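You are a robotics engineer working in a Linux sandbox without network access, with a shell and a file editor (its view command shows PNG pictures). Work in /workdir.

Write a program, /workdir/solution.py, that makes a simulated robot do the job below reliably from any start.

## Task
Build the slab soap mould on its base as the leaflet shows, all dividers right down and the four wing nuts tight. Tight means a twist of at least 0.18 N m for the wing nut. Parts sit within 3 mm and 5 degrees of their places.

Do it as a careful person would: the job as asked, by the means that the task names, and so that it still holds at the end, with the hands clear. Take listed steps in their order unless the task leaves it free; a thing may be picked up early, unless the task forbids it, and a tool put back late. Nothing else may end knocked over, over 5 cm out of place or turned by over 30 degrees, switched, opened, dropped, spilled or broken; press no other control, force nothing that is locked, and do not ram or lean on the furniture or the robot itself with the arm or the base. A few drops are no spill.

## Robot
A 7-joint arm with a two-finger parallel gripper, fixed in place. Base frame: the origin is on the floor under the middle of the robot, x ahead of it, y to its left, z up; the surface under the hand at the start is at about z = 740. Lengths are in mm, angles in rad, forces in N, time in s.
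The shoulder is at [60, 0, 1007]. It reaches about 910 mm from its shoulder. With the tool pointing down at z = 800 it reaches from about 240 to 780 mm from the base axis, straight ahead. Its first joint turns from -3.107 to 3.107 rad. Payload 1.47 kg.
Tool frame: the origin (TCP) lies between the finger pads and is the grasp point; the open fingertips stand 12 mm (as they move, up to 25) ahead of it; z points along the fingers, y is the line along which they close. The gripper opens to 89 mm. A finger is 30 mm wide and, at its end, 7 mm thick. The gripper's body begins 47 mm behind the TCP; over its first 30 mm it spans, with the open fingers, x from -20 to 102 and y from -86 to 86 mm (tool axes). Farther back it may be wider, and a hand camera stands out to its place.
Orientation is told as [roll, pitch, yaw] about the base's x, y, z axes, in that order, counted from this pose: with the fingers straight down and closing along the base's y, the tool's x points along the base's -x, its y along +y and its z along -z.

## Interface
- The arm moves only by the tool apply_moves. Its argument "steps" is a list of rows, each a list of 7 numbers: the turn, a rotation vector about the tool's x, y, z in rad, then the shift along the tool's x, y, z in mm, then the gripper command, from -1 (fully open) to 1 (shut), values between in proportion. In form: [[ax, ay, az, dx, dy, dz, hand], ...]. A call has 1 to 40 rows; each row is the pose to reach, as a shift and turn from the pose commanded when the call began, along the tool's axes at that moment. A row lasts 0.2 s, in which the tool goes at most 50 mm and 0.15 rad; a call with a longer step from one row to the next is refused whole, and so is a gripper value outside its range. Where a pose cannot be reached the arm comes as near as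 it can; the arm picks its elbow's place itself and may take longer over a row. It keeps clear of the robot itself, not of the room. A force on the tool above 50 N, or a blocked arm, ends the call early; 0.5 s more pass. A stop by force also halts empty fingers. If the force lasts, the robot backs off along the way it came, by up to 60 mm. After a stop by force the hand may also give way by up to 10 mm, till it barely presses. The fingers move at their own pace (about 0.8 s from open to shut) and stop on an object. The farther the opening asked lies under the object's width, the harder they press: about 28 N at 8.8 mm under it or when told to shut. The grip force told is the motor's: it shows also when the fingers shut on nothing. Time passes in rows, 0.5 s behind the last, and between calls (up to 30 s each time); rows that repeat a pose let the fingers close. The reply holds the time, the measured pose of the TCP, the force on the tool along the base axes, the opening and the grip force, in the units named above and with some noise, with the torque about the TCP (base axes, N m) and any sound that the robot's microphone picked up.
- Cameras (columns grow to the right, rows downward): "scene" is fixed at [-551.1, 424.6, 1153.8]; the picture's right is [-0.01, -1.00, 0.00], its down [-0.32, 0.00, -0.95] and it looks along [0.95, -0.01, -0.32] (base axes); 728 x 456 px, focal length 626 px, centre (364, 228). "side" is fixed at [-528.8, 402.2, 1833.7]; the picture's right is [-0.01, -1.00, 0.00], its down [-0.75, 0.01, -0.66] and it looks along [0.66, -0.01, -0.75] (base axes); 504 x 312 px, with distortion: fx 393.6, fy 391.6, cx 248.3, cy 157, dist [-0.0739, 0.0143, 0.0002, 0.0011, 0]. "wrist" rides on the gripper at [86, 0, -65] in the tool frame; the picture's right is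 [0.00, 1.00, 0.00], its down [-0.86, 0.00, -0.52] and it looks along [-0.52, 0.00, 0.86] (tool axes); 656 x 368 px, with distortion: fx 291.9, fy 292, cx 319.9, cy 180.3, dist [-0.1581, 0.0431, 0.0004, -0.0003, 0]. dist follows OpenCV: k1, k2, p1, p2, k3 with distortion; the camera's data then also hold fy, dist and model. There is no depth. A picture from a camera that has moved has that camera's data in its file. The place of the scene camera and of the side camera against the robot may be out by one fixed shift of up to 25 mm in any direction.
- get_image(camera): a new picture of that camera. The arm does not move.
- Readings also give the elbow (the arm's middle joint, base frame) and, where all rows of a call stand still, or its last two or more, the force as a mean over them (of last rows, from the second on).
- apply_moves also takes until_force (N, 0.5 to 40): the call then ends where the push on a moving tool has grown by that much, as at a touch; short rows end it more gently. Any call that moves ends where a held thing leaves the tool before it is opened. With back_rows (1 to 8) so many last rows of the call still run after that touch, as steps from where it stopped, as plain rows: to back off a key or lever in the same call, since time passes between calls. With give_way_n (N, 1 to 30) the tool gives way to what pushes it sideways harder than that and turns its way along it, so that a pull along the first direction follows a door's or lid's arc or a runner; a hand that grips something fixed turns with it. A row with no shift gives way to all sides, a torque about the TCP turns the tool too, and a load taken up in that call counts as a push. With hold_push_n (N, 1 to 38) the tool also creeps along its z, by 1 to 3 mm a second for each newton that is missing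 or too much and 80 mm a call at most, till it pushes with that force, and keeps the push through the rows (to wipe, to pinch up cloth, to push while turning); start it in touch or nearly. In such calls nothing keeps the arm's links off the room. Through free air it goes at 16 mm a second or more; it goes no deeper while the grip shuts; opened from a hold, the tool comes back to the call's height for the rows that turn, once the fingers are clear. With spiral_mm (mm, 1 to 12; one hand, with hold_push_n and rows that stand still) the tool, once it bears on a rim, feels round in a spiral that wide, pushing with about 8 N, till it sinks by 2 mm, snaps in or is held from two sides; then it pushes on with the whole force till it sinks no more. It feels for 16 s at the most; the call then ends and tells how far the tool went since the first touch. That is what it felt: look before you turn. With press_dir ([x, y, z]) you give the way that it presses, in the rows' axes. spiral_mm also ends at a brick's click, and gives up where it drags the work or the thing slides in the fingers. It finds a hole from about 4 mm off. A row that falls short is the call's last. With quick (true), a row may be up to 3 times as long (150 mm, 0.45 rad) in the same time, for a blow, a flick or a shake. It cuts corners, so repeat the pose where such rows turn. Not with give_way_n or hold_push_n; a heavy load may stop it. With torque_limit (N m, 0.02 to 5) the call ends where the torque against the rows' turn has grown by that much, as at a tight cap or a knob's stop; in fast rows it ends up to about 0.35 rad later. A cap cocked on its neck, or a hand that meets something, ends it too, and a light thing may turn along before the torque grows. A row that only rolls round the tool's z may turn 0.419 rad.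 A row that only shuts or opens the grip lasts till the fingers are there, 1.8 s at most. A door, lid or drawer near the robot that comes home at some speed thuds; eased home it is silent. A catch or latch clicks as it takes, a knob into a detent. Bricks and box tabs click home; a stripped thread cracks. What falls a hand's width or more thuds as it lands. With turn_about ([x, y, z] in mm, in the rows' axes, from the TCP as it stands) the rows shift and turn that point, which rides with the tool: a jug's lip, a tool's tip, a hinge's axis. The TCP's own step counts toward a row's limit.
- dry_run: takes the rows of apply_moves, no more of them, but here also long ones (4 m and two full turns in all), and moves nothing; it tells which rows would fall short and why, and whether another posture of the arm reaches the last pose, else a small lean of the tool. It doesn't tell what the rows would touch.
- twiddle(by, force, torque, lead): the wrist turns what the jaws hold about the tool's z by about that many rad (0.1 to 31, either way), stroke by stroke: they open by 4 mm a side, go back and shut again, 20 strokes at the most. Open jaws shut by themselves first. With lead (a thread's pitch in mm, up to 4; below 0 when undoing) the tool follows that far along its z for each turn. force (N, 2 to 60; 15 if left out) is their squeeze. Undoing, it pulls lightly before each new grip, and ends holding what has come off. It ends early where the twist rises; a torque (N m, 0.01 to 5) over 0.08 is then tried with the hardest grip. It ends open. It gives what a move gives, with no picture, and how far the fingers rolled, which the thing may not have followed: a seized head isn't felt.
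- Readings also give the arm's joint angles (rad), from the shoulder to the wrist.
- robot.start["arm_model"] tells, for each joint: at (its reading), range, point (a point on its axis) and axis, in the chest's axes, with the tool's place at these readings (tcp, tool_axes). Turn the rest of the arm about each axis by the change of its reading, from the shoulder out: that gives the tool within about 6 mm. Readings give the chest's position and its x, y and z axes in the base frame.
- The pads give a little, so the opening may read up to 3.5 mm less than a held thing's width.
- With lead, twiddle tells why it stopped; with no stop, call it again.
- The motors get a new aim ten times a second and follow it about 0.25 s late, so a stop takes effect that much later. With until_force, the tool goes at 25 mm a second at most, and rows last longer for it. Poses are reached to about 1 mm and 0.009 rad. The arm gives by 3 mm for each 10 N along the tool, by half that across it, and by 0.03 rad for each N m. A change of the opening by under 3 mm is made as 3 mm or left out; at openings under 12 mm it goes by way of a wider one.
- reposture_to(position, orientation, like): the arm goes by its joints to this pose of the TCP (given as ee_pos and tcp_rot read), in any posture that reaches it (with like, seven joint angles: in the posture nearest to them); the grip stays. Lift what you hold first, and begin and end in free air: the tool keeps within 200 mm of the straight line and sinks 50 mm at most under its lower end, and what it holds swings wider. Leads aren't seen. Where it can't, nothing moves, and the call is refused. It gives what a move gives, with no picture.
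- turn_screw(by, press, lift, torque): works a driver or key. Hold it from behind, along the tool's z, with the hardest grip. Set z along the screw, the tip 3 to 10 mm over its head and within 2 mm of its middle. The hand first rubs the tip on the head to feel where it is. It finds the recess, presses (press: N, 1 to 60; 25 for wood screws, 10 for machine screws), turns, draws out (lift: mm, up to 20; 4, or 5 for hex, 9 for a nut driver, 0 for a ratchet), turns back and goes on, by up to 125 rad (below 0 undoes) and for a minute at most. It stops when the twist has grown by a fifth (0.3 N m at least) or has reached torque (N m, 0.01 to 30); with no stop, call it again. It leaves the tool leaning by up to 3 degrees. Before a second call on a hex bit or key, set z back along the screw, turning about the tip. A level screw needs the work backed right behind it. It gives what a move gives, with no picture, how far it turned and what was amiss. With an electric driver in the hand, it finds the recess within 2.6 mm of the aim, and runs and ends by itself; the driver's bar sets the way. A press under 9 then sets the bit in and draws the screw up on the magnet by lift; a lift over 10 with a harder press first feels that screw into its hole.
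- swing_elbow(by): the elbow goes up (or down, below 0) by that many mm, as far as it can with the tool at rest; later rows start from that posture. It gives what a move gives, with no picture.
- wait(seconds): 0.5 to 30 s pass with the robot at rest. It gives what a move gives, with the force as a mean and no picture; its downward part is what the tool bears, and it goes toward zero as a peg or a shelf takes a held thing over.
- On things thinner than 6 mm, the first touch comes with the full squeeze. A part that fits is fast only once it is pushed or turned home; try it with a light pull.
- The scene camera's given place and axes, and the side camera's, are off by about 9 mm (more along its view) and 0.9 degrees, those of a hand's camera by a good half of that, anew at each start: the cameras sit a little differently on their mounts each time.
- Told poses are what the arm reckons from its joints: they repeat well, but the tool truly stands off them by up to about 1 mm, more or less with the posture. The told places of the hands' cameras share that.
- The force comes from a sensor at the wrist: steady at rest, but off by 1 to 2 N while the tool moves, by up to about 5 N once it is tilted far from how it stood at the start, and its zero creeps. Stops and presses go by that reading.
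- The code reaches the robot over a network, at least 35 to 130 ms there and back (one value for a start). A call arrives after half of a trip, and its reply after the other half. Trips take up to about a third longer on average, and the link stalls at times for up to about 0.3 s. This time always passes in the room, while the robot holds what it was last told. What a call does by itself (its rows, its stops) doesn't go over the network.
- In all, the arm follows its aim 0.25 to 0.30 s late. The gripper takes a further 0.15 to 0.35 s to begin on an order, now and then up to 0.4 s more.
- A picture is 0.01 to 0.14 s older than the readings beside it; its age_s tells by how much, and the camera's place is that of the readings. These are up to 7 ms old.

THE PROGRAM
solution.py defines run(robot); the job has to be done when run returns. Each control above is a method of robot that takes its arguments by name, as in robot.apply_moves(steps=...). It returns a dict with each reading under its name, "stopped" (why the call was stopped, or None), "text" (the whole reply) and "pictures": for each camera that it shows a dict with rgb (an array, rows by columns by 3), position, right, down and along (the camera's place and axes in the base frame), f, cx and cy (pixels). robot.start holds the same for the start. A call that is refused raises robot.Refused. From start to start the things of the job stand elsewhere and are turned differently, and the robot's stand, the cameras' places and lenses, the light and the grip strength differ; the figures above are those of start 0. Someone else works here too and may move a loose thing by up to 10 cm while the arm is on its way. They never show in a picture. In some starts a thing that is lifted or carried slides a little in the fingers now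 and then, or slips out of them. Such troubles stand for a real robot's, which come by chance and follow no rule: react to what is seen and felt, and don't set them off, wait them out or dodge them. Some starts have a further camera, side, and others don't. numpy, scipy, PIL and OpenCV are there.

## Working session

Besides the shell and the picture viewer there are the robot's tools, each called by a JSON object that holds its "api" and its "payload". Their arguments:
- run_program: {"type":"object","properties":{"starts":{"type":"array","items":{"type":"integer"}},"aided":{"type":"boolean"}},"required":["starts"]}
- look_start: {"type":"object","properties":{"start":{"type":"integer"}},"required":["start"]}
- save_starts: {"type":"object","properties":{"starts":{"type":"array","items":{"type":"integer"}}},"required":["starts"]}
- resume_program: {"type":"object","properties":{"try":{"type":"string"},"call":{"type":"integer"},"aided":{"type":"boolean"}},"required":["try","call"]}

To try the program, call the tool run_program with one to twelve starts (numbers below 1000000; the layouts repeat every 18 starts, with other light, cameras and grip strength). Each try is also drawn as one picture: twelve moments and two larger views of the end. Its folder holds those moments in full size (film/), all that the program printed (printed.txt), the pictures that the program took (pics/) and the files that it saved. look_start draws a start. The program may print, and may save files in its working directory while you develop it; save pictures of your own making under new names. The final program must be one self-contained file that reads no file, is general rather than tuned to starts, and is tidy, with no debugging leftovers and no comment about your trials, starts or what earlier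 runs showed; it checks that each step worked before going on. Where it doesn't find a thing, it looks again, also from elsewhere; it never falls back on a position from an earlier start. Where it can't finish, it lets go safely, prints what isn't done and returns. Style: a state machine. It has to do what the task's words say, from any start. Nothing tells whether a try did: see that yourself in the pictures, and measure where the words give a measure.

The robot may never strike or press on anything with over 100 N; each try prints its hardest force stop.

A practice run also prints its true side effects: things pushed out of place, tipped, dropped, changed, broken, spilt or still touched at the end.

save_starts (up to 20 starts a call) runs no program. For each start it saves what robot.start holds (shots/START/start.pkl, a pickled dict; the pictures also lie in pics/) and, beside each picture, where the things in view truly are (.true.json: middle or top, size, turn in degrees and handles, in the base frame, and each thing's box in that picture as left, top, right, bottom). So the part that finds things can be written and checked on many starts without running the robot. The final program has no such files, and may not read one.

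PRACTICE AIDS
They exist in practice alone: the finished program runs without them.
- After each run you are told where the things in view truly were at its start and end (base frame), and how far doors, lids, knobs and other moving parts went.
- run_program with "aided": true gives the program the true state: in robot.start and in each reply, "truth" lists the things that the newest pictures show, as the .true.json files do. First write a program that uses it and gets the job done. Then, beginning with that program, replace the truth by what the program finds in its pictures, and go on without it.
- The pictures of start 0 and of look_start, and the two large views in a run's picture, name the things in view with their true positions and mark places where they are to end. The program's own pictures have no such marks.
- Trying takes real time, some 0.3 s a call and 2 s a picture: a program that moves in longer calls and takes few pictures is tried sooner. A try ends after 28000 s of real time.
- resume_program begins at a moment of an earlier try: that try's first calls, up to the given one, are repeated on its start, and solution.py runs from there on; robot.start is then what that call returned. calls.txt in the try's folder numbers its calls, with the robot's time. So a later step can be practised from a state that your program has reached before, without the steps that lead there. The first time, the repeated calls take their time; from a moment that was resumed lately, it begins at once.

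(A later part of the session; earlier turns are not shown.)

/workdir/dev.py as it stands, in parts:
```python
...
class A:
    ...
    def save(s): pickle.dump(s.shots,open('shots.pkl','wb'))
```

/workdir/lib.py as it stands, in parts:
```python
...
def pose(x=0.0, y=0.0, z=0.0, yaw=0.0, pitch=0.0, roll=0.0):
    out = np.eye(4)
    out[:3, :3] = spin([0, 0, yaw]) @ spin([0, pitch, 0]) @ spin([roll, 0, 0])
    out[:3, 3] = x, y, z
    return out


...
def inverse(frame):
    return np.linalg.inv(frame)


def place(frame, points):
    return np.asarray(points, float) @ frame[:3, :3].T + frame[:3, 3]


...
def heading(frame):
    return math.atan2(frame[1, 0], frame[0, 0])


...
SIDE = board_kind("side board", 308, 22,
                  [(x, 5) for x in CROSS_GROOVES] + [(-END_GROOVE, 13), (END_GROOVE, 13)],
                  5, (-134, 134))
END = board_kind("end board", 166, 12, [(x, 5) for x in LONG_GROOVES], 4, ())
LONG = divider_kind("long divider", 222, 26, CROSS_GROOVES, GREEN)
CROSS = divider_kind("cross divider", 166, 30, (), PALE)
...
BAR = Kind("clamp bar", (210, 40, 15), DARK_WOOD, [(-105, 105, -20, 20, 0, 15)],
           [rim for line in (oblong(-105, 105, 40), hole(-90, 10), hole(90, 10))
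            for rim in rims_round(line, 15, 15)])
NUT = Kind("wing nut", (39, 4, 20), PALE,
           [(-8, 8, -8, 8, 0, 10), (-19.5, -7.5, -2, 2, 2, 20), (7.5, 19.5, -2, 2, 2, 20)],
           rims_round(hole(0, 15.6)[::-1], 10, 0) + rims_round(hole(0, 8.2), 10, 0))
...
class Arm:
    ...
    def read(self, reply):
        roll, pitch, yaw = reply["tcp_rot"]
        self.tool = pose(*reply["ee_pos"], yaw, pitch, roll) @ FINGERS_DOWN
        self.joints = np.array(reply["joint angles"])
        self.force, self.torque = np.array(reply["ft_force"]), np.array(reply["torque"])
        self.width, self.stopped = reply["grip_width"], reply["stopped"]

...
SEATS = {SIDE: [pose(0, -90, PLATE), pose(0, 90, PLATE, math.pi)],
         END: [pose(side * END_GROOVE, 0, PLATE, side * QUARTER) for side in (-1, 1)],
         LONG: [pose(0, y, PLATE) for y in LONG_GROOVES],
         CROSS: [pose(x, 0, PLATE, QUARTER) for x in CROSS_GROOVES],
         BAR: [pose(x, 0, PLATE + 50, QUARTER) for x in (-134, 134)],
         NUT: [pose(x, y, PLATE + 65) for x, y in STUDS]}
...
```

{"api": "run_program", "payload": {"starts": [121,123,124,125,127,128,129,130,131,132,133,144]}}

```text
start 121: the program ran to its end; ended at 1750 s after 931 calls; force stops 0; side effects: none; picture: runs/064_start121/film.png
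truly, at the start (base frame, mm): mould base middle [396.0, 560.0, 791.0], turned -48.0 degrees; side board middle [195.0, 642.0, 765.0], turned -134.0 degrees; end board middle [89.0, 705.0, 765.0], turned -136.0 degrees; clamp bar middle [213.0, 466.0, 747.0], turned 47.0 degrees; side board middle [180.0, 733.0, 765.0], turned -134.0 degrees; end board middle [104.0, 818.0, 765.0], turned -131.0 degrees; clamp bar middle [379.0, 267.0, 747.0], turned 49.0 degrees; long divider middle [692.0, 326.0, 779.0], turned 36.0 degrees; long divider middle [711.0, 300.0, 779.0], turned 36.0 degrees; cross divider middle [617.0, 430.0, 779.0], turned 36.0 degrees; cross divider middle [636.0, 404.0, 779.0], turned 36.0 degrees; cross divider middle [655.0, 378.0, 779.0], turned 36.0 degrees; cross divider middle [673.0, 352.0, 779.0], turned 36.0 degrees; wing nut middle [483.0, 290.0, 750.0], turned 6.0 degrees; wing nut middle [580.0, 178.0, 748.0], turned 178.0 degrees; wing nut middle [512.0, 187.0, 750.0], turned 38.0 degrees
truly, at the end (base frame, mm): mould base middle [309.0, 481.0, 791.0], turned -48.0 degrees; side board middle [241.0, 421.0, 787.0], turned -48.0 degrees; end board middle [385.0, 396.0, 787.0], turned 41.0 degrees; clamp bar middle [397.0, 380.0, 819.0], turned 132.0 degrees; side board middle [376.0, 541.0, 787.0], turned 132.0 degrees; end board middle [233.0, 568.0, 787.0], turned -138.0 degrees; clamp bar middle [220.0, 582.0, 819.0], turned 132.0 degrees; long divider middle [290.0, 464.0, 795.0], turned -49.0 degrees; long divider middle [330.0, 500.0, 795.0], turned -49.0 degrees; cross divider middle [266.0, 531.0, 795.0], turned 41.0 degrees; cross divider middle [295.0, 499.0, 795.0], turned 41.0 degrees; cross divider middle [354.0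, 433.0, 795.0], turned 42.0 degrees; cross divider middle [324.0, 466.0, 795.0], turned 42.0 degrees; wing nut middle [330.0, 321.0, 837.0], turned -72.0 degrees; wing nut middle [287.0, 641.0, 837.0], turned 128.0 degrees; wing nut middle [153.0, 522.0, 837.0], turned -45.0 degrees
Setback in grasp: the side board has left the fingers
Setback in carry: the arm was stopped on its way (the held thing left the tool; the commanded pose is now the measured one)
The mould is built.

start 123: the program ran to its end; ended at 1554 s after 850 calls; force stops 0; side effects: none; picture: runs/064_start123/film.png
truly, at the start (base frame, mm): mould base middle [405.0, 418.0, 791.0], turned -45.0 degrees; side board middle [215.0, 586.0, 765.0], turned -138.0 degrees; end board middle [98.0, 562.0, 765.0], turned -133.0 degrees; clamp bar middle [232.0, 351.0, 747.0], turned 34.0 degrees; side board middle [105.0, 330.0, 765.0], turned -48.0 degrees; end board middle [54.0, 615.0, 765.0], turned -140.0 degrees; clamp bar middle [384.0, 175.0, 747.0], turned 65.0 degrees; long divider middle [656.0, 188.0, 779.0], turned 59.0 degrees; long divider middle [684.0, 172.0, 779.0], turned 59.0 degrees; cross divider middle [546.0, 254.0, 779.0], turned 59.0 degrees; cross divider middle [574.0, 237.0, 779.0], turned 59.0 degrees; cross divider middle [601.0, 221.0, 779.0], turned 59.0 degrees; cross divider middle [629.0, 205.0, 779.0], turned 59.0 degrees; wing nut middle [451.0, 17.0, 750.0], turned 25.0 degrees; wing nut middle [506.0, -34.0, 750.0], turned 31.0 degrees; wing nut middle [509.0, 48.0, 750.0], turned 63.0 degrees
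truly, at the end (base frame, mm): mould base middle [404.0, 416.0, 791.0], turned -45.0 degrees; side board middle [468.0, 480.0, 787.0], turned 135.0 degrees; end board middle [486.0, 336.0, 787.0], turned 45.0 degrees; clamp bar middle [310.0, 510.0, 819.0], turned 135.0 degrees; side board middle [341.0, 352.0, 787.0], turned -45.0 degrees; end board middle [324.0, 497.0, 787.0], turned -135.0 degrees; clamp bar middle [500.0, 323.0, 819.0], turned 135.0 degrees; long divider middle [424.0, 436.0, 795.0], turned 135.0 degrees; long divider middle [386.0, 397.0, 795.0], turned 135.0 degrees; cross divider middle [421.0, 402.0, 795.0], turned -135.0 degrees; cross divider middle [390.0, 431.0, 795.0], turned -135.0 degrees; cross divider middle [359.0, 463.0, 795.0], turned -135.0 degrees; cross divider middle [452.0, 369.0, 795.0], turned -135.0 degrees; wing nut middle [246.0, 447.0, 837.0], turned -52.0 degrees; wing nut middle [563.0, 386.0, 837.0], turned -84.0 degrees; wing nut middle [436.0, 258.0, 837.0], turned -85.0 degrees
Setback in carry: the arm was stopped on its way (the held thing left the tool; the commanded pose is now the measured one)
The mould is built.

start 124: the program ran to its end; ended at 2236 s after 1201 calls; force stops 0; side effects: none; picture: runs/064_start124/film.png
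truly, at the start (base frame, mm): mould base middle [391.0, 547.0, 791.0], turned -42.0 degrees; side board middle [175.0, 617.0, 765.0], turned -131.0 degrees; end board middle [70.0, 687.0, 765.0], turned -133.0 degrees; clamp bar middle [224.0, 447.0, 747.0], turned 52.0 degrees; side board middle [167.0, 691.0, 765.0], turned -133.0 degrees; end board middle [62.0, 768.0, 765.0], turned -134.0 degrees; clamp bar middle [363.0, 245.0, 747.0], turned 45.0 degrees; long divider middle [651.0, 320.0, 779.0], turned 49.0 degrees; long divider middle [675.0, 299.0, 779.0], turned 49.0 degrees; cross divider middle [554.0, 403.0, 779.0], turned 49.0 degrees; cross divider middle [578.0, 382.0, 779.0], turned 49.0 degrees; cross divider middle [603.0, 362.0, 779.0], turned 49.0 degrees; cross divider middle [627.0, 341.0, 779.0], turned 49.0 degrees; wing nut middle [458.0, 241.0, 748.0], turned -156.0 degrees; wing nut middle [529.0, 133.0, 750.0], turned 41.0 degrees; wing nut middle [412.0, 294.0, 750.0], turned 87.0 degrees
truly, at the end (base frame, mm): mould base middle [327.0, 475.0, 791.0], turned -43.0 degrees; side board middle [267.0, 409.0, 787.0], turned -43.0 degrees; end board middle [411.0, 398.0, 787.0], turned 47.0 degrees; clamp bar middle [229.0, 566.0, 819.0], turned 137.0 degrees; side board middle [389.0, 542.0, 787.0], turned 137.0 degrees; end board middle [244.0, 553.0, 787.0], turned -133.0 degrees; clamp bar middle [425.0, 384.0, 819.0], turned 137.0 degrees; long divider middle [309.0, 456.0, 795.0], turned 137.0 degrees; long divider middle [346.0, 496.0, 795.0], turned 137.0 degrees; cross divider middle [280.0, 521.0, 795.0], turned -133.0 degrees; cross divider middle [376.0, 431.0, 795.0], turned -132.0 degrees; cross divider middle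 [312.0, 491.0, 795.0], turned -133.0 degrees; cross divider middle [344.0, 461.0, 795.0], turned -133.0 degrees; wing nut middle [487.0, 450.0, 837.0], turned 106.0 degrees; wing nut middle [168.0, 499.0, 837.0], turned -49.0 degrees; wing nut middle [365.0, 318.0, 837.0], turned -75.0 degrees
Setback in align: the side board has slid too far in the fingers
Setback in carry: the arm was stopped on its way (the held thing left the tool; the commanded pose is now the measured one)
Setback in sight_fallen: the side board is not where it was
The mould is built.

start 125: the program ran to its end; ended at 1538 s after 800 calls; force stops 0; side effects: none; picture: runs/064_start125/film.png
truly, at the start (base frame, mm): mould base middle [373.0, 476.0, 791.0], turned 132.0 degrees; side board middle [207.0, 590.0, 765.0], turned -138.0 degrees; end board middle [119.0, 662.0, 765.0], turned -131.0 degrees; clamp bar middle [204.0, 379.0, 747.0], turned 58.0 degrees; side board middle [211.0, 686.0, 765.0], turned -132.0 degrees; end board middle [76.0, 691.0, 765.0], turned -131.0 degrees; clamp bar middle [370.0, 183.0, 747.0], turned 54.0 degrees; long divider middle [655.0, 263.0, 779.0], turned 36.0 degrees; long divider middle [674.0, 238.0, 779.0], turned 36.0 degrees; cross divider middle [579.0, 366.0, 779.0], turned 36.0 degrees; cross divider middle [598.0, 341.0, 779.0], turned 36.0 degrees; cross divider middle [617.0, 315.0, 779.0], turned 36.0 degrees; cross divider middle [636.0, 289.0, 779.0], turned 36.0 degrees; wing nut middle [564.0, 124.0, 750.0], turned 25.0 degrees; wing nut middle [507.0, 77.0, 750.0], turned 44.0 degrees; wing nut middle [480.0, 188.0, 750.0], turned 20.0 degrees
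truly, at the end (base frame, mm): mould base middle [355.0, 458.0, 791.0], turned 132.0 degrees; side board middle [422.0, 519.0, 787.0], turned 132.0 degrees; end board middle [433.0, 374.0, 787.0], turned 42.0 degrees; clamp bar middle [446.0, 359.0, 819.0], turned 132.0 degrees; side board middle [289.0, 398.0, 787.0], turned -48.0 degrees; end board middle [279.0, 544.0, 787.0], turned -138.0 degrees; clamp bar middle [266.0, 558.0, 819.0], turned 132.0 degrees; long divider middle [336.0, 441.0, 795.0], turned -48.0 degrees; long divider middle [376.0, 478.0, 795.0], turned -48.0 degrees; cross divider middle [312.0, 508.0, 795.0], turned 42.0 degrees; cross divider middle [371.0, 443.0, 795.0], turned 42.0 degrees; cross divider middle [400.0, 411.0, 795.0], turned 42.0 degrees; cross divider middle [342.0, 476.0, 795.0], turned 42.0 degrees; wing nut middle [512.0, 419.0, 837.0], turned -78.0 degrees; wing nut middle [199.0, 497.0, 837.0], turned -48.0 degrees; wing nut middle [379.0, 299.0, 837.0], turned -78.0 degrees
The mould is built.

start 127: the program ran to its end; ended at 1572 s after 860 calls; force stops 0; side effects: none; picture: runs/064_start127/film.png
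truly, at the start (base frame, mm): mould base middle [383.0, 386.0, 791.0], turned -45.0 degrees; side board middle [220.0, 528.0, 765.0], turned -137.0 degrees; end board middle [107.0, 577.0, 765.0], turned -130.0 degrees; clamp bar middle [222.0, 239.0, 747.0], turned 45.0 degrees; side board middle [139.0, 543.0, 765.0], turned -136.0 degrees; end board middle [92.0, 666.0, 765.0], turned -135.0 degrees; clamp bar middle [413.0, 150.0, 747.0], turned 44.0 degrees; long divider middle [614.0, 157.0, 779.0], turned 45.0 degrees; long divider middle [636.0, 134.0, 779.0], turned 45.0 degrees; cross divider middle [523.0, 247.0, 779.0], turned 45.0 degrees; cross divider middle [546.0, 225.0, 779.0], turned 45.0 degrees; cross divider middle [569.0, 202.0, 779.0], turned 45.0 degrees; cross divider middle [591.0, 180.0, 779.0], turned 45.0 degrees; wing nut middle [445.0, 30.0, 748.0], turned -23.0 degrees; wing nut middle [473.0, -14.0, 750.0], turned 30.0 degrees; wing nut middle [532.0, 18.0, 750.0], turned 37.0 degrees
truly, at the end (base frame, mm): mould base middle [382.0, 386.0, 791.0], turned -45.0 degrees; side board middle [318.0, 322.0, 787.0], turned -45.0 degrees; end board middle [301.0, 467.0, 787.0], turned -135.0 degrees; clamp bar middle [476.0, 291.0, 819.0], turned 135.0 degrees; side board middle [446.0, 450.0, 787.0], turned 135.0 degrees; end board middle [463.0, 305.0, 787.0], turned 45.0 degrees; clamp bar middle [287.0, 481.0, 819.0], turned 135.0 degrees; long divider middle [401.0, 406.0, 795.0], turned 135.0 degrees; long divider middle [363.0, 367.0, 795.0], turned 135.0 degrees; cross divider middle [367.0, 402.0, 795.0], turned 45.0 degrees; cross divider middle [429.0, 340.0, 795.0], turned 45.0 degrees; cross divider middle [397.0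, 371.0, 795.0], turned 45.0 degrees; cross divider middle [336.0, 433.0, 795.0], turned -135.0 degrees; wing nut middle [350.0, 544.0, 837.0], turned -59.0 degrees; wing nut middle [414.0, 227.0, 837.0], turned -86.0 degrees; wing nut middle [223.0, 416.0, 837.0], turned -52.0 degrees
Setback in grasp: the fingers missed the wing nut
The mould is built.

start 128: the program ran to its end; ended at 2087 s after 1165 calls; force stops 0; side effects: none; picture: runs/064_start128/film.png
truly, at the start (base frame, mm): mould base middle [389.0, 355.0, 791.0], turned -44.0 degrees; side board middle [324.0, 566.0, 765.0], turned -137.0 degrees; end board middle [161.0, 576.0, 765.0], turned -137.0 degrees; clamp bar middle [193.0, 303.0, 747.0], turned 55.0 degrees; side board middle [222.0, 541.0, 765.0], turned -133.0 degrees; end board middle [103.0, 594.0, 765.0], turned -135.0 degrees; clamp bar middle [385.0, 134.0, 747.0], turned 41.0 degrees; long divider middle [650.0, 129.0, 779.0], turned 38.0 degrees; long divider middle [669.0, 104.0, 779.0], turned 38.0 degrees; cross divider middle [571.0, 230.0, 779.0], turned 38.0 degrees; cross divider middle [590.0, 205.0, 779.0], turned 38.0 degrees; cross divider middle [610.0, 180.0, 779.0], turned 38.0 degrees; cross divider middle [630.0, 155.0, 779.0], turned 38.0 degrees; wing nut middle [462.0, 7.0, 750.0], turned 41.0 degrees; wing nut middle [511.0, -39.0, 748.0], turned -129.0 degrees; wing nut middle [515.0, 68.0, 750.0], turned 40.0 degrees
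truly, at the end (base frame, mm): mould base middle [389.0, 354.0, 791.0], turned -44.0 degrees; side board middle [327.0, 289.0, 787.0], turned -44.0 degrees; end board middle [472.0, 275.0, 787.0], turned 46.0 degrees; clamp bar middle [486.0, 263.0, 819.0], turned 136.0 degrees; side board middle [451.0, 420.0, 787.0], turned 136.0 degrees; end board middle [307.0, 434.0, 787.0], turned -134.0 degrees; clamp bar middle [292.0, 446.0, 819.0], turned 136.0 degrees; long divider middle [371.0, 335.0, 795.0], turned 136.0 degrees; long divider middle [408.0, 374.0, 795.0], turned -44.0 degrees; cross divider middle [342.0, 400.0, 795.0], turned 46.0 degrees; cross divider middle [437.0, 309.0, 795.0], turned 46.0 degrees; cross divider middle [373.0, 369.0, 795.0], turned -134.0 degrees; cross divider middle [405.0, 339.0, 795.0], turned -134.0 degrees; wing nut middle [230.0, 382.0, 837.0], turned -55.0 degrees; wing nut middle [354.0, 512.0, 837.0], turned 119.0 degrees; wing nut middle [423.0, 197.0, 837.0], turned -92.0 degrees
Setback in carry: the arm was stopped on its way (the held thing left the tool; the commanded pose is now the measured one)
Setback in align: the long divider has slid too far in the fingers
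Setback in carry: the arm was stopped on its way (the held thing left the tool; the commanded pose is now the measured one)
The mould is built.

start 129: the program ran to its end; ended at 1620 s after 933 calls; force stops 0; side effects: none; picture: runs/064_start129/film.png
truly, at the start (base frame, mm): mould base middle [394.0, 413.0, 791.0], turned -36.0 degrees; side board middle [229.0, 560.0, 765.0], turned -135.0 degrees; end board middle [179.0, 635.0, 765.0], turned -131.0 degrees; clamp bar middle [158.0, 317.0, 747.0], turned 51.0 degrees; side board middle [146.0, 544.0, 765.0], turned -134.0 degrees; end board middle [47.0, 620.0, 765.0], turned -129.0 degrees; clamp bar middle [363.0, 119.0, 747.0], turned 46.0 degrees; long divider middle [666.0, 199.0, 779.0], turned 34.0 degrees; long divider middle [684.0, 173.0, 779.0], turned 34.0 degrees; cross divider middle [594.0, 305.0, 779.0], turned 34.0 degrees; cross divider middle [612.0, 279.0, 779.0], turned 34.0 degrees; cross divider middle [630.0, 252.0, 779.0], turned 34.0 degrees; cross divider middle [648.0, 226.0, 779.0], turned 34.0 degrees; wing nut middle [514.0, 103.0, 750.0], turned 44.0 degrees; wing nut middle [530.0, -19.0, 748.0], turned 45.0 degrees; wing nut middle [461.0, 146.0, 750.0], turned 52.0 degrees
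truly, at the end (base frame, mm): mould base middle [394.0, 412.0, 791.0], turned -36.0 degrees; side board middle [341.0, 340.0, 787.0], turned -36.0 degrees; end board middle [302.0, 480.0, 787.0], turned -126.0 degrees; clamp bar middle [286.0, 491.0, 819.0], turned 144.0 degrees; side board middle [447.0, 486.0, 787.0], turned 144.0 degrees; end board middle [487.0, 346.0, 787.0], turned 54.0 degrees; clamp bar middle [502.0, 334.0, 819.0], turned 144.0 degrees; long divider middle [379.0, 391.0, 795.0], turned -36.0 degrees; long divider middle [410.0, 435.0, 795.0], turned -36.0 degrees; cross divider middle [448.0, 374.0, 795.0], turned 54.0 degrees; cross divider middle [342.0, 452.0, 795.0], turned 54.0 degrees; cross divider middle [377.0, 425.0, 795.0], turned 54.0 degrees; cross divider middle [412.0, 400.0, 795.0], turned 54.0 degrees; wing nut middle [232.0, 419.0, 837.0], turned -52.0 degrees; wing nut middle [338.0, 564.0, 837.0], turned -56.0 degrees; wing nut middle [449.0, 261.0, 837.0], turned -88.0 degrees
The mould is built.

start 130: the program ran to its end; ended at 1495 s after 847 calls; force stops 0; side effects: none; picture: runs/064_start130/film.png
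truly, at the start (base frame, mm): mould base middle [413.0, 459.0, 791.0], turned -45.0 degrees; side board middle [281.0, 594.0, 765.0], turned -135.0 degrees; end board middle [142.0, 628.0, 765.0], turned -136.0 degrees; clamp bar middle [284.0, 366.0, 747.0], turned 42.0 degrees; side board middle [231.0, 629.0, 765.0], turned -131.0 degrees; end board middle [175.0, 731.0, 765.0], turned -127.0 degrees; clamp bar middle [449.0, 202.0, 747.0], turned 45.0 degrees; long divider middle [723.0, 296.0, 779.0], turned 53.0 degrees; long divider middle [749.0, 276.0, 779.0], turned 53.0 degrees; cross divider middle [621.0, 373.0, 779.0], turned 53.0 degrees; cross divider middle [647.0, 354.0, 779.0], turned 53.0 degrees; cross divider middle [672.0, 334.0, 779.0], turned 53.0 degrees; cross divider middle [698.0, 315.0, 779.0], turned 53.0 degrees; wing nut middle [603.0, 171.0, 750.0], turned 60.0 degrees; wing nut middle [598.0, 38.0, 750.0], turned 48.0 degrees; wing nut middle [613.0, 100.0, 750.0], turned 47.0 degrees
truly, at the end (base frame, mm): mould base middle [399.0, 444.0, 791.0], turned -45.0 degrees; side board middle [335.0, 380.0, 787.0], turned -45.0 degrees; end board middle [318.0, 524.0, 787.0], turned -135.0 degrees; clamp bar middle [304.0, 538.0, 819.0], turned 135.0 degrees; side board middle [462.0, 507.0, 787.0], turned 135.0 degrees; end board middle [480.0, 363.0, 787.0], turned 45.0 degrees; clamp bar middle [493.0, 349.0, 819.0], turned 135.0 degrees; long divider middle [418.0, 463.0, 795.0], turned 135.0 degrees; long divider middle [380.0, 425.0, 795.0], turned 135.0 degrees; cross divider middle [352.0, 491.0, 795.0], turned -135.0 degrees; cross divider middle [383.0, 460.0, 795.0], turned -135.0 degrees; cross divider middle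 [415.0, 429.0, 795.0], turned -135.0 degrees; cross divider middle [446.0, 397.0, 795.0], turned -135.0 degrees; wing nut middle [240.0, 475.0, 837.0], turned -52.0 degrees; wing nut middle [368.0, 602.0, 837.0], turned -56.0 degrees; wing nut middle [430.0, 285.0, 837.0], turned -83.0 degrees
The mould is built.

start 131: the program ran to its end; ended at 1702 s after 948 calls; force stops 0; side effects: none; picture: runs/064_start131/film.png
truly, at the start (base frame, mm): mould base middle [483.0, 57.0, 791.0], turned -83.0 degrees; side board middle [498.0, 278.0, 765.0], turned -179.0 degrees; end board middle [410.0, 388.0, 765.0], turned -179.0 degrees; clamp bar middle [290.0, 137.0, 747.0], turned -2.0 degrees; side board middle [440.0, 327.0, 765.0], turned -177.0 degrees; end board middle [385.0, 446.0, 765.0], turned 171.0 degrees; clamp bar middle [306.0, -113.0, 747.0], turned 172.0 degrees; long divider middle [536.0, -288.0, 779.0], turned 4.0 degrees; long divider middle [538.0, -320.0, 779.0], turned 4.0 degrees; cross divider middle [528.0, -161.0, 779.0], turned 4.0 degrees; cross divider middle [530.0, -192.0, 779.0], turned 4.0 degrees; cross divider middle [532.0, -224.0, 779.0], turned 4.0 degrees; cross divider middle [534.0, -256.0, 779.0], turned 4.0 degrees; wing nut middle [403.0, -218.0, 750.0], turned 2.0 degrees; wing nut middle [324.0, -370.0, 748.0], turned 9.0 degrees; wing nut middle [360.0, -273.0, 750.0], turned 22.0 degrees
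truly, at the end (base frame, mm): mould base middle [483.0, 57.0, 791.0], turned -83.0 degrees; side board middle [393.0, 47.0, 787.0], turned -83.0 degrees; end board middle [471.0, 171.0, 787.0], turned -173.0 degrees; clamp bar middle [498.0, -75.0, 819.0], turned 97.0 degrees; side board middle [573.0, 68.0, 787.0], turned 97.0 degrees; end board middle [497.0, -56.0, 787.0], turned 6.0 degrees; clamp bar middle [468.0, 191.0, 819.0], turned -83.0 degrees; long divider middle [511.0, 61.0, 795.0], turned 97.0 degrees; long divider middle [457.0, 55.0, 795.0], turned 97.0 degrees; cross divider middle [492.0, -8.0, 795.0], turned 6.0 degrees; cross divider middle [481.0, 79.0, 795.0], turned 6.0 degrees; cross divider middle [487.0, 36.0, 795.0], turned 6.0 degrees; cross divider middle [477.0, 124.0, 795.0], turned 6.0 degrees; wing nut middle [409.0, -86.0, 837.0], turned -133.0 degrees; wing nut middle [557.0, 201.0, 837.0], turned 82.0 degrees; wing nut middle [587.0, -66.0, 837.0], turned -124.0 degrees
Setback in align: the end board has slid too far in the fingers
Setback in grasp: the clamp bar has left the fingers
The mould is built.

start 132: the program ran to its end; ended at 2211 s after 1198 calls; force stops 0; side effects: none; picture: runs/064_start132/film.png
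truly, at the start (base frame, mm): mould base middle [456.0, 496.0, 791.0], turned -42.0 degrees; side board middle [270.0, 604.0, 765.0], turned -136.0 degrees; end board middle [188.0, 678.0, 765.0], turned -134.0 degrees; clamp bar middle [269.0, 404.0, 747.0], turned 51.0 degrees; side board middle [225.0, 624.0, 765.0], turned -133.0 degrees; end board middle [89.0, 644.0, 765.0], turned -142.0 degrees; clamp bar middle [454.0, 223.0, 747.0], turned 38.0 degrees; long divider middle [725.0, 226.0, 779.0], turned 56.0 degrees; long divider middle [752.0, 208.0, 779.0], turned 56.0 degrees; cross divider middle [619.0, 298.0, 779.0], turned 56.0 degrees; cross divider middle [646.0, 280.0, 779.0], turned 56.0 degrees; cross divider middle [672.0, 262.0, 779.0], turned 56.0 degrees; cross divider middle [699.0, 244.0, 779.0], turned 56.0 degrees; wing nut middle [522.0, 84.0, 748.0], turned -144.0 degrees; wing nut middle [624.0, 63.0, 750.0], turned 35.0 degrees; wing nut middle [589.0, 170.0, 750.0], turned 54.0 degrees
truly, at the end (base frame, mm): mould base middle [411.0, 446.0, 791.0], turned -42.0 degrees; side board middle [352.0, 379.0, 787.0], turned -42.0 degrees; end board middle [326.0, 522.0, 787.0], turned -132.0 degrees; clamp bar middle [311.0, 535.0, 819.0], turned 138.0 degrees; side board middle [472.0, 514.0, 787.0], turned 138.0 degrees; end board middle [496.0, 370.0, 787.0], turned 48.0 degrees; clamp bar middle [511.0, 357.0, 819.0], turned 138.0 degrees; long divider middle [394.0, 426.0, 795.0], turned 138.0 degrees; long divider middle [429.0, 467.0, 795.0], turned 138.0 degrees; cross divider middle [362.0, 491.0, 795.0], turned -132.0 degrees; cross divider middle [396.0, 461.0, 795.0], turned -132.0 degrees; cross divider middle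 [428.0, 432.0, 795.0], turned -131.0 degrees; cross divider middle [461.0, 403.0, 795.0], turned -131.0 degrees; wing nut middle [251.0, 468.0, 837.0], turned 127.0 degrees; wing nut middle [371.0, 603.0, 837.0], turned 120.0 degrees; wing nut middle [451.0, 290.0, 837.0], turned -81.0 degrees
Setback in carry: the arm was stopped on its way (the held thing left the tool; the commanded pose is now the measured one)
Setback in approach: the wing nut is not where it was
Setback in approach: the wing nut is not where it was
Setback in carry: the arm was stopped on its way (the held thing left the tool; the commanded pose is now the measured one)
Setback in grasp: the wing nut has left the fingers
The mould is built.

start 133: the program ran to its end; ended at 1637 s after 887 calls; force stops 0; side effects: none; picture: runs/064_start133/film.png
truly, at the start (base frame, mm): mould base middle [361.0, 523.0, 791.0], turned -35.0 degrees; side board middle [177.0, 636.0, 765.0], turned -135.0 degrees; end board middle [60.0, 684.0, 765.0], turned -138.0 degrees; clamp bar middle [188.0, 436.0, 747.0], turned 37.0 degrees; side board middle [83.0, 634.0, 765.0], turned -133.0 degrees; end board middle [27.0, 722.0, 765.0], turned -127.0 degrees; clamp bar middle [353.0, 264.0, 747.0], turned 37.0 degrees; long divider middle [625.0, 263.0, 779.0], turned 47.0 degrees; long divider middle [648.0, 241.0, 779.0], turned 47.0 degrees; cross divider middle [531.0, 351.0, 779.0], turned 47.0 degrees; cross divider middle [555.0, 329.0, 779.0], turned 47.0 degrees; cross divider middle [578.0, 307.0, 779.0], turned 47.0 degrees; cross divider middle [601.0, 285.0, 779.0], turned 47.0 degrees; wing nut middle [426.0, 128.0, 750.0], turned 0.0 degrees; wing nut middle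 [471.0, 69.0, 748.0], turned -38.0 degrees; wing nut middle [498.0, 188.0, 750.0], turned 66.0 degrees
truly, at the end (base frame, mm): mould base middle [335.0, 485.0, 791.0], turned -35.0 degrees; side board middle [284.0, 412.0, 787.0], turned -35.0 degrees; end board middle [243.0, 551.0, 787.0], turned -125.0 degrees; clamp bar middle [226.0, 562.0, 819.0], turned 145.0 degrees; side board middle [387.0, 560.0, 787.0], turned 145.0 degrees; end board middle [430.0, 420.0, 787.0], turned 55.0 degrees; clamp bar middle [445.0, 409.0, 819.0], turned 145.0 degrees; long divider middle [352.0, 509.0, 795.0], turned 145.0 degrees; long divider middle [321.0, 464.0, 795.0], turned 145.0 degrees; cross divider middle [283.0, 524.0, 795.0], turned -125.0 degrees; cross divider middle [391.0, 448.0, 795.0], turned -125.0 degrees; cross divider middle [318.0, 499.0, 795.0], turned -125.0 degrees; cross divider middle [354.0, 474.0, 795.0], turned -125.0 degrees; wing nut middle [174.0, 489.0, 837.0], turned -44.0 degrees; wing nut middle [277.0, 636.0, 837.0], turned -47.0 degrees; wing nut middle [393.0, 335.0, 837.0], turned -75.0 degrees
The mould is built.

start 144: the program ran to its end; ended at 1799 s after 987 calls; force stops 0; side effects: none; picture: runs/064_start144/film.png
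truly, at the start (base frame, mm): mould base middle [361.0, 449.0, 791.0], turned -33.0 degrees; side board middle [170.0, 551.0, 765.0], turned -136.0 degrees; end board middle [138.0, 655.0, 765.0], turned -137.0 degrees; clamp bar middle [183.0, 356.0, 747.0], turned -139.0 degrees; side board middle [129.0, 591.0, 765.0], turned -137.0 degrees; end board middle [110.0, 711.0, 765.0], turned -123.0 degrees; clamp bar middle [366.0, 175.0, 747.0], turned 46.0 degrees; long divider middle [609.0, 194.0, 779.0], turned 42.0 degrees; long divider middle [631.0, 170.0, 779.0], turned 42.0 degrees; cross divider middle [523.0, 289.0, 779.0], turned 42.0 degrees; cross divider middle [545.0, 265.0, 779.0], turned 42.0 degrees; cross divider middle [566.0, 241.0, 779.0], turned 42.0 degrees; cross divider middle [588.0, 217.0, 779.0], turned 42.0 degrees; wing nut middle [378.0, 73.0, 748.0], turned 5.0 degrees; wing nut middle [472.0, 20.0, 748.0], turned -73.0 degrees; wing nut middle [500.0, 82.0, 750.0], turned 37.0 degrees
truly, at the end (base frame, mm): mould base middle [360.0, 448.0, 791.0], turned -33.0 degrees; side board middle [410.0, 524.0, 787.0], turned 147.0 degrees; end board middle [265.0, 511.0, 787.0], turned -123.0 degrees; clamp bar middle [472.0, 375.0, 819.0], turned -33.0 degrees; side board middle [311.0, 373.0, 787.0], turned -33.0 degrees; end board middle [456.0, 386.0, 787.0], turned 57.0 degrees; clamp bar middle [249.0, 522.0, 819.0], turned 147.0 degrees; long divider middle [375.0, 471.0, 795.0], turned -33.0 degrees; long divider middle [345.0, 426.0, 795.0], turned -33.0 degrees; cross divider middle [305.0, 485.0, 795.0], turned 57.0 degrees; cross divider middle [379.0, 436.0, 795.0], turned 57.0 degrees; cross divider middle [415.0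, 413.0, 795.0], turned 57.0 degrees; cross divider middle [342.0, 460.0, 795.0], turned 57.0 degrees; wing nut middle [298.0, 597.0, 837.0], turned -52.0 degrees; wing nut middle [423.0, 299.0, 837.0], turned -81.0 degrees; wing nut middle [199.0, 447.0, 837.0], turned -44.0 degrees
Setback in align: the cross divider has slid too far in the fingers
Setback in sight_nut: the wing nut is not where it was
Setback in choose: no wing nut is to be seen
The mould is built.
```

```bash
cd /workdir && cat > q85.py <<'EOF'
exec(open('/workdir/lib.py').read())
# end truth: base; side,end,bar,side,end,bar; long x2; cross x4; nut x3  (x y z yaw)
T={
121:"309 481 791 -48;241 421 787 -48;385 396 787 41;397 380 819 132;376 541 787 132;233 568 787 -138;220 582 819 132;290 464 795 -49;330 500 795 -49;266 531 795 41;295 499 795 41;354 433 795 42;324 466 795 42;330 321 837 0;287 641 837 0;153 522 837 0",
123:"404 416 791 -45;468 480 787 135;486 336 787 45;310 510 819 135;341 352 787 -45;324 497 787 -135;500 323 819 135;424 436 795 135;386 397 795 135;421 402 795 -135;390 431 795 -135;359 463 795 -135;452 369 795 -135;246 447 837 0;563 386 837 0;436 258 837 0",
124:"327 475 791 -43;267 409 787 -43;411 398 787 47;229 566 819 137;389 542 787 137;244 553 787 -133;425 384 819 137;309 456 795 137;346 496 795 137;280 521 795 -133;376 431 795 -132;312 491 795 -133;344 461 795 -133;487 450 837 0;168 499 837 0;365 318 837 0",
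125:"355 458 791 132;422 519 787 132;433 374 787 42;446 359 819 132;289 398 787 -48;279 544 787 -138;266 558 819 132;336 441 795 -48;376 478 795 -48;312 508 795 42;371 443 795 42;400 411 795 42;342 476 795 42;512 419 837 0;199 497 837 0;379 299 837 0",
127:"382 386 791 -45;318 322 787 -45;301 467 787 -135;476 291 819 135;446 450 787 135;463 305 787 45;287 481 819 135;401 406 795 135;363 367 795 135;367 402 795 45;429 340 795 45;397 371 795 45;336 433 795 -135;350 544 837 0;414 227 837 0;223 416 837 0",
128:"389 354 791 -44;327 289 787 -44;472 275 787 46;486 263 819 136;451 420 787 136;307 434 787 -134;292 446 819 136;371 335 795 136;408 374 795 -44;342 400 795 46;437 309 795 46;373 369 795 -134;405 339 795 -134;230 382 837 0;354 512 837 0;423 197 837 0",
129:"394 412 791 -36;341 340 787 -36;302 480 787 -126;286 491 819 144;447 486 787 144;487 346 787 54;502 334 819 144;379 391 795 -36;410 435 795 -36;448 374 795 54;342 452 795 54;377 425 795 54;412 400 795 54;232 419 837 0;338 564 837 0;449 261 837 0",
130:"399 444 791 -45;335 380 787 -45;318 524 787 -135;304 538 819 135;462 507 787 135;480 363 787 45;493 349 819 135;418 463 795 135;380 425 795 135;352 491 795 -135;383 460 795 -135;415 429 795 -135;446 397 795 -135;240 475 837 0;368 602 837 0;430 285 837 0",
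131:"483 57 791 -83;393 47 787 -83;471 171 787 -173;498 -75 819 97;573 68 787 97;497 -56 787 6;468 191 819 -83;511 61 795 97;457 55 795 97;492 -8 795 6;481 79 795 6;487 36 795 6;477 124 795 6;409 -86 837 0;557 201 837 0;587 -66 837 0",
132:"411 446 791 -42;352 379 787 -42;326 522 787 -132;311 535 819 138;472 514 787 138;496 370 787 48;511 357 819 138;394 426 795 138;429 467 795 138;362 491 795 -132;396 461 795 -132;428 432 795 -131;461 403 795 -131;251 468 837 0;371 603 837 0;451 290 837 0",
133:"335 485 791 -35;284 412 787 -35;243 551 787 -125;226 562 819 145;387 560 787 145;430 420 787 55;445 409 819 145;352 509 795 145;321 464 795 145;283 524 795 -125;391 448 795 -125;318 499 795 -125;354 474 795 -125;174 489 837 0;277 636 837 0;393 335 837 0",
144:"360 448 791 -33;410 524 787 147;265 511 787 -123;472 375 819 -33;311 373 787 -33;456 386 787 57;249 522 819 147;375 471 795 -33;345 426 795 -33;305 485 795 57;379 436 795 57;415 413 795 57;342 460 795 57;298 597 837 0;423 299 837 0;199 447 837 0"}
K=[SIDE,END,BAR,SIDE,END,BAR,LONG,LONG]+[CROSS]*4+[NUT]*3
Z={SIDE:787,END:787,BAR:819,LONG:795,CROSS:795,NUT:837}
for s,t in T.items():
    r=np.array([[float(v) for v in p.split()] for p in t.split(';')])
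    b=pose(r[0,0],r[0,1],0,math.radians(r[0,3])); e=[];a=[];used=set()
    for k,p in zip(K,r[1:]):
        l=place(inverse(b),[p[0],p[1],0])[:2]
        i=min(range(len(SEATS[k])),key=lambda i:np.linalg.norm(SEATS[k][i][:2,3]-l)); used.add((k.name,i))
        e.append(math.hypot(np.linalg.norm(SEATS[k][i][:2,3]-l),p[2]-Z[k]))
        if k is not NUT:
            d=p[3]-r[0,3]-math.degrees(heading(SEATS[k][i]))+(90 if k is BAR else 0); per=360 if k in(SIDE,END) else 180
            a.append(abs((d+per/2)%per-per/2))
    print(s,'worst mm %.1f'%max(e),'worst deg',round(max(a)),'seats',len(used))
EOF
python3 q85.py; python3 - <<'EOF'
import glob
from PIL import Image, ImageDraw
S=[121,123,124,125,127,128,129,130,131,132,133,144]
for half in (0,1):
    out=Image.new('RGB',(1680,900))
    for i,s in enumerate(S[half*6:half*6+6]):
        im=Image.open(sorted(glob.glob(f'runs/064_start{s}/film/*.png'))[-1]); w,h=im.size
        c=im.crop((int(w*.28),int(h*.25),int(w*.72),int(h*.82))).resize((560,450),Image.LANCZOS)
        ImageDraw.Draw(c).text((5,5),str(s),fill=(255,255,0))
        out.paste(c,((i%3)*560,(i//3)*450))
    out.save(f'v/end{half}.jpg',quality=92)
EOF
cmp solution.py final_064.py && cmp solution.py runs/064_start144/solution.py && echo same
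```

```text
121 worst mm 2.3 worst deg 1 seats 15
123 worst mm 2.2 worst deg 0 seats 15
124 worst mm 1.6 worst deg 1 seats 15
125 worst mm 2.4 worst deg 0 seats 15
127 worst mm 1.3 worst deg 0 seats 15
128 worst mm 2.2 worst deg 0 seats 15
129 worst mm 1.8 worst deg 0 seats 15
130 worst mm 0.9 worst deg 0 seats 15
131 worst mm 2.5 worst deg 1 seats 15
132 worst mm 1.5 worst deg 1 seats 15
133 worst mm 2.4 worst deg 0 seats 15
144 worst mm 1.7 worst deg 0 seats 15
same
```

View /workdir/v/end0.jpg

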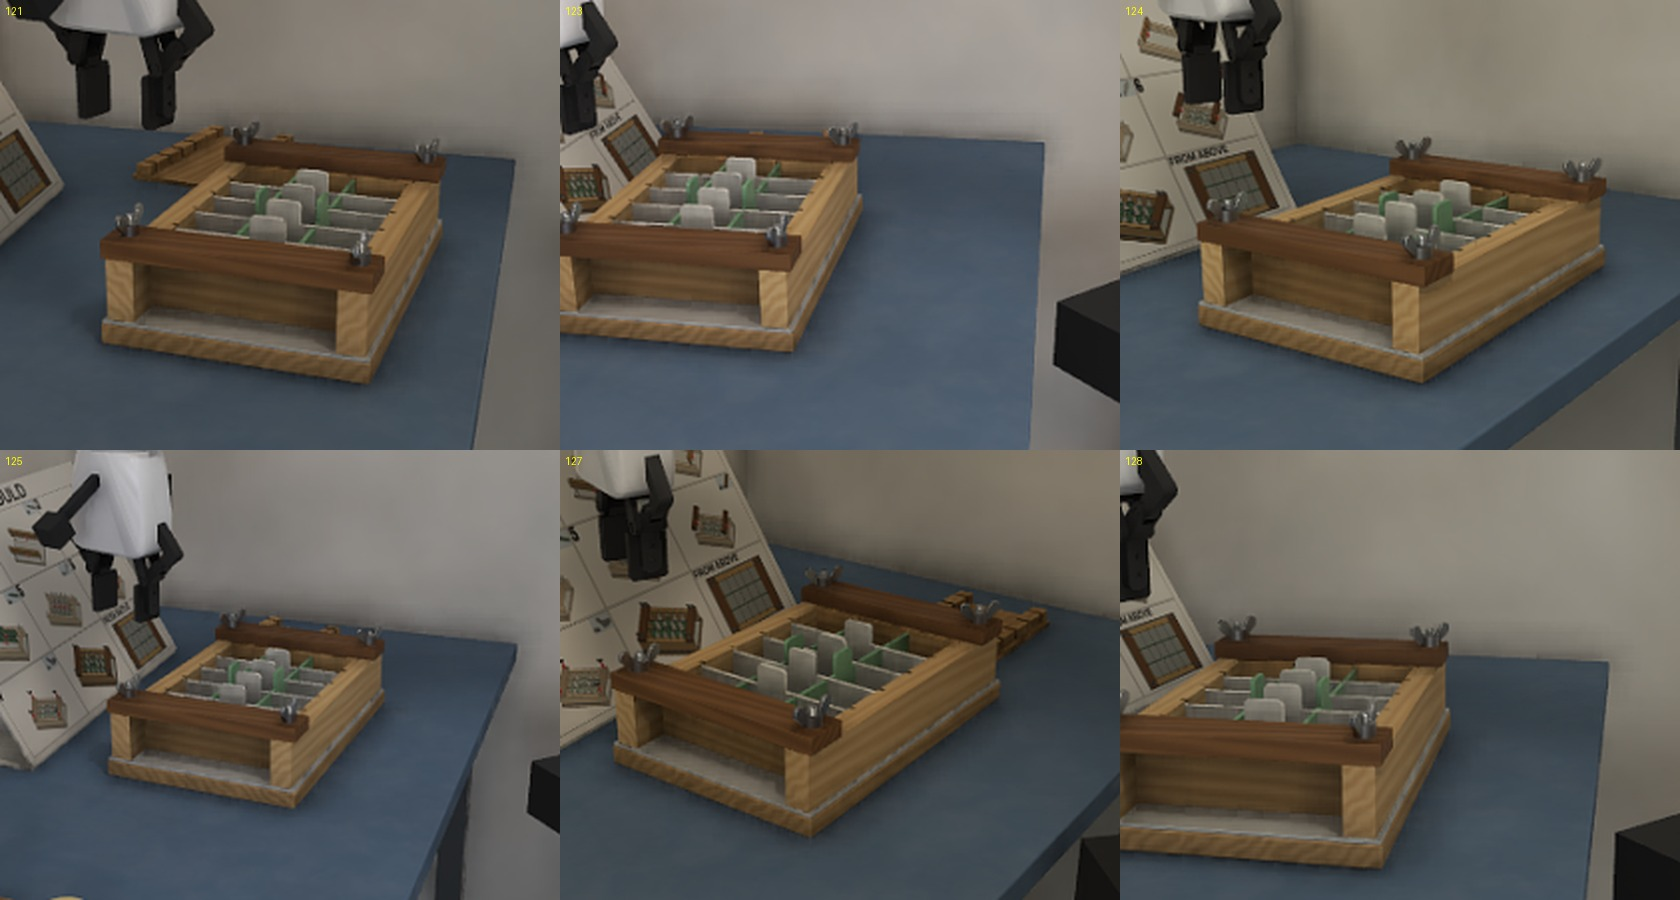

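View /workdir/v/end1.jpg

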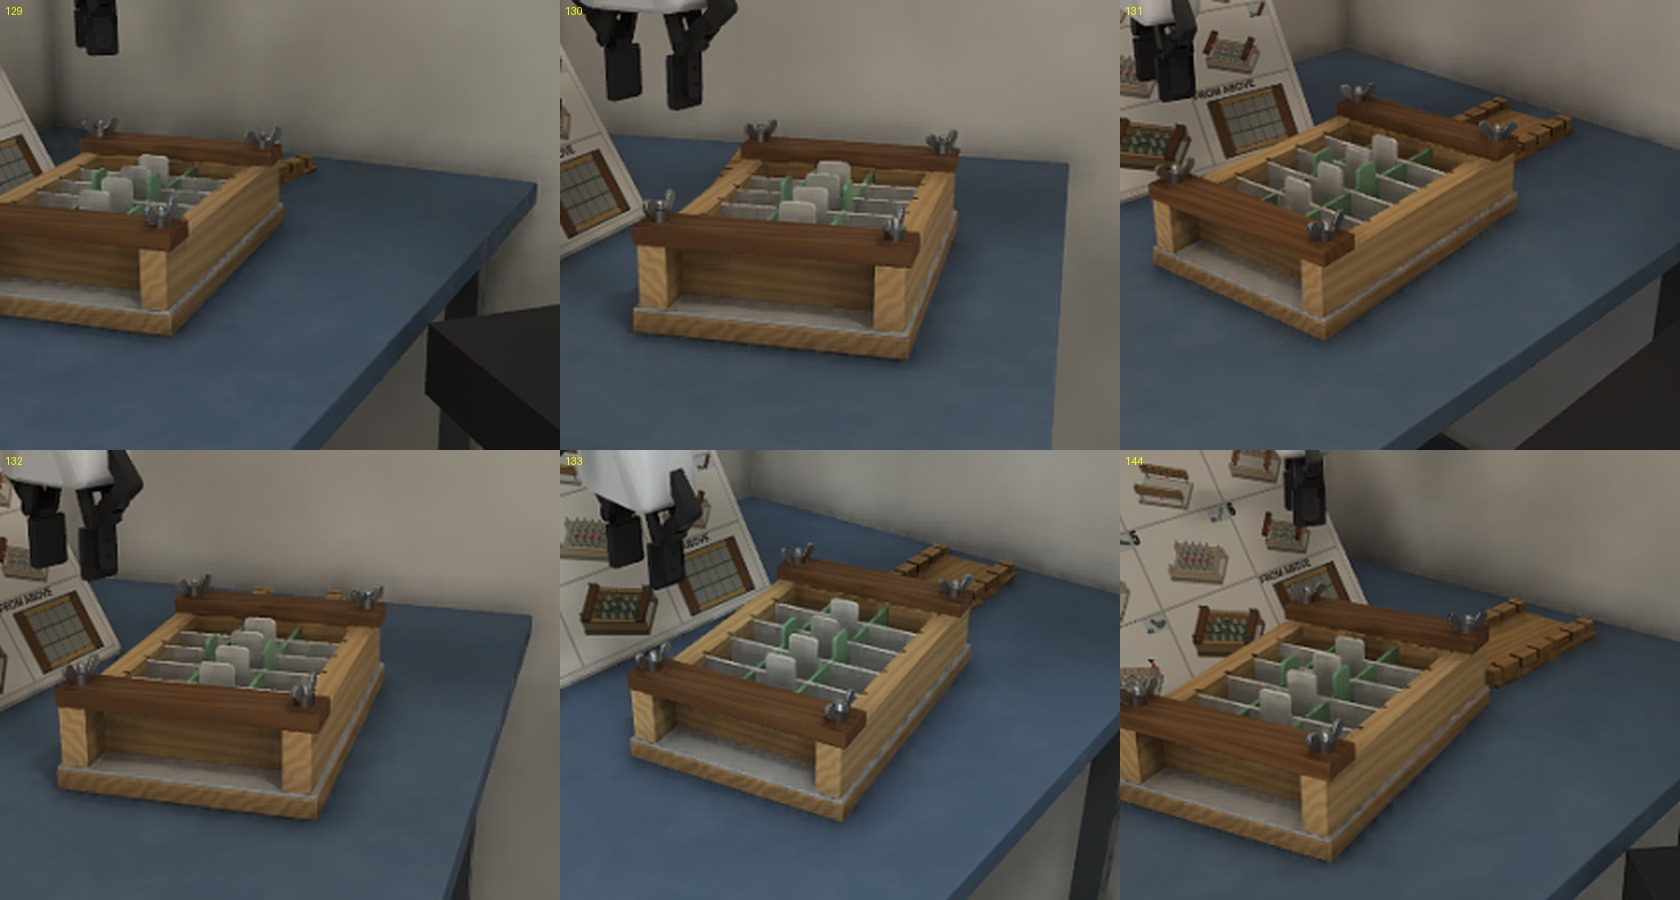

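```bash
cd /workdir && grep -n "^import\|^from" solution.py; grep -n "open(\|pickle\|truth\|imwrite\|imread\|np.save\|np.load\|time.sleep" solution.py; grep -n "print(" solution.py; grep -n -i "#.*\(start [0-9]\|trial\|earlier run\|debug\|todo\)" solution.py; awk 'length>100' solution.py | wc -l; python3 -m pyflakes solution.py 2>/dev/null; head -22 solution.py; cmp solution.py runs/064_start144/solution.py && echo "identical to the tested file"
```

```text
7:import heapq
8:import itertools
9:import math
11:import cv2
12:import numpy as np
13:from scipy import ndimage, optimize
14:from scipy.spatial.transform import Rotation
862:def footprint(boxes, grid, margin):
875:    unknown = (heights > 0) & ~footprint(known, grid, 16)
2093:            print(f"Setback in {state.__name__}: {trouble}")
2549:        print("Not done: " + ", ".join(self.doubts) if self.doubts else "The mould is built.")
2579:            print(f"The hand could not be withdrawn: {trouble}")
2583:        print("Not done:", ", ".join(undone + self.doubts))
0
"""Builds the slab soap mould: boards, dividers, clamp bars and wing nuts.

Lengths are in mm and angles in rad. A pose is a 4 x 4 matrix in the robot's base frame.
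A part's own frame has its origin in the middle of its underside, x along its length,
z up and, for the boards, the grooves on +y.
"""
import heapq
import itertools
import math

import cv2
import numpy as np
from scipy import ndimage, optimize
from scipy.spatial.transform import Rotation

TABLE = 740.0
UP = np.array([0.0, 0.0, 1.0])


class Setback(Exception):
    """A step did not work; it may be tried again."""

identical to the tested file
```

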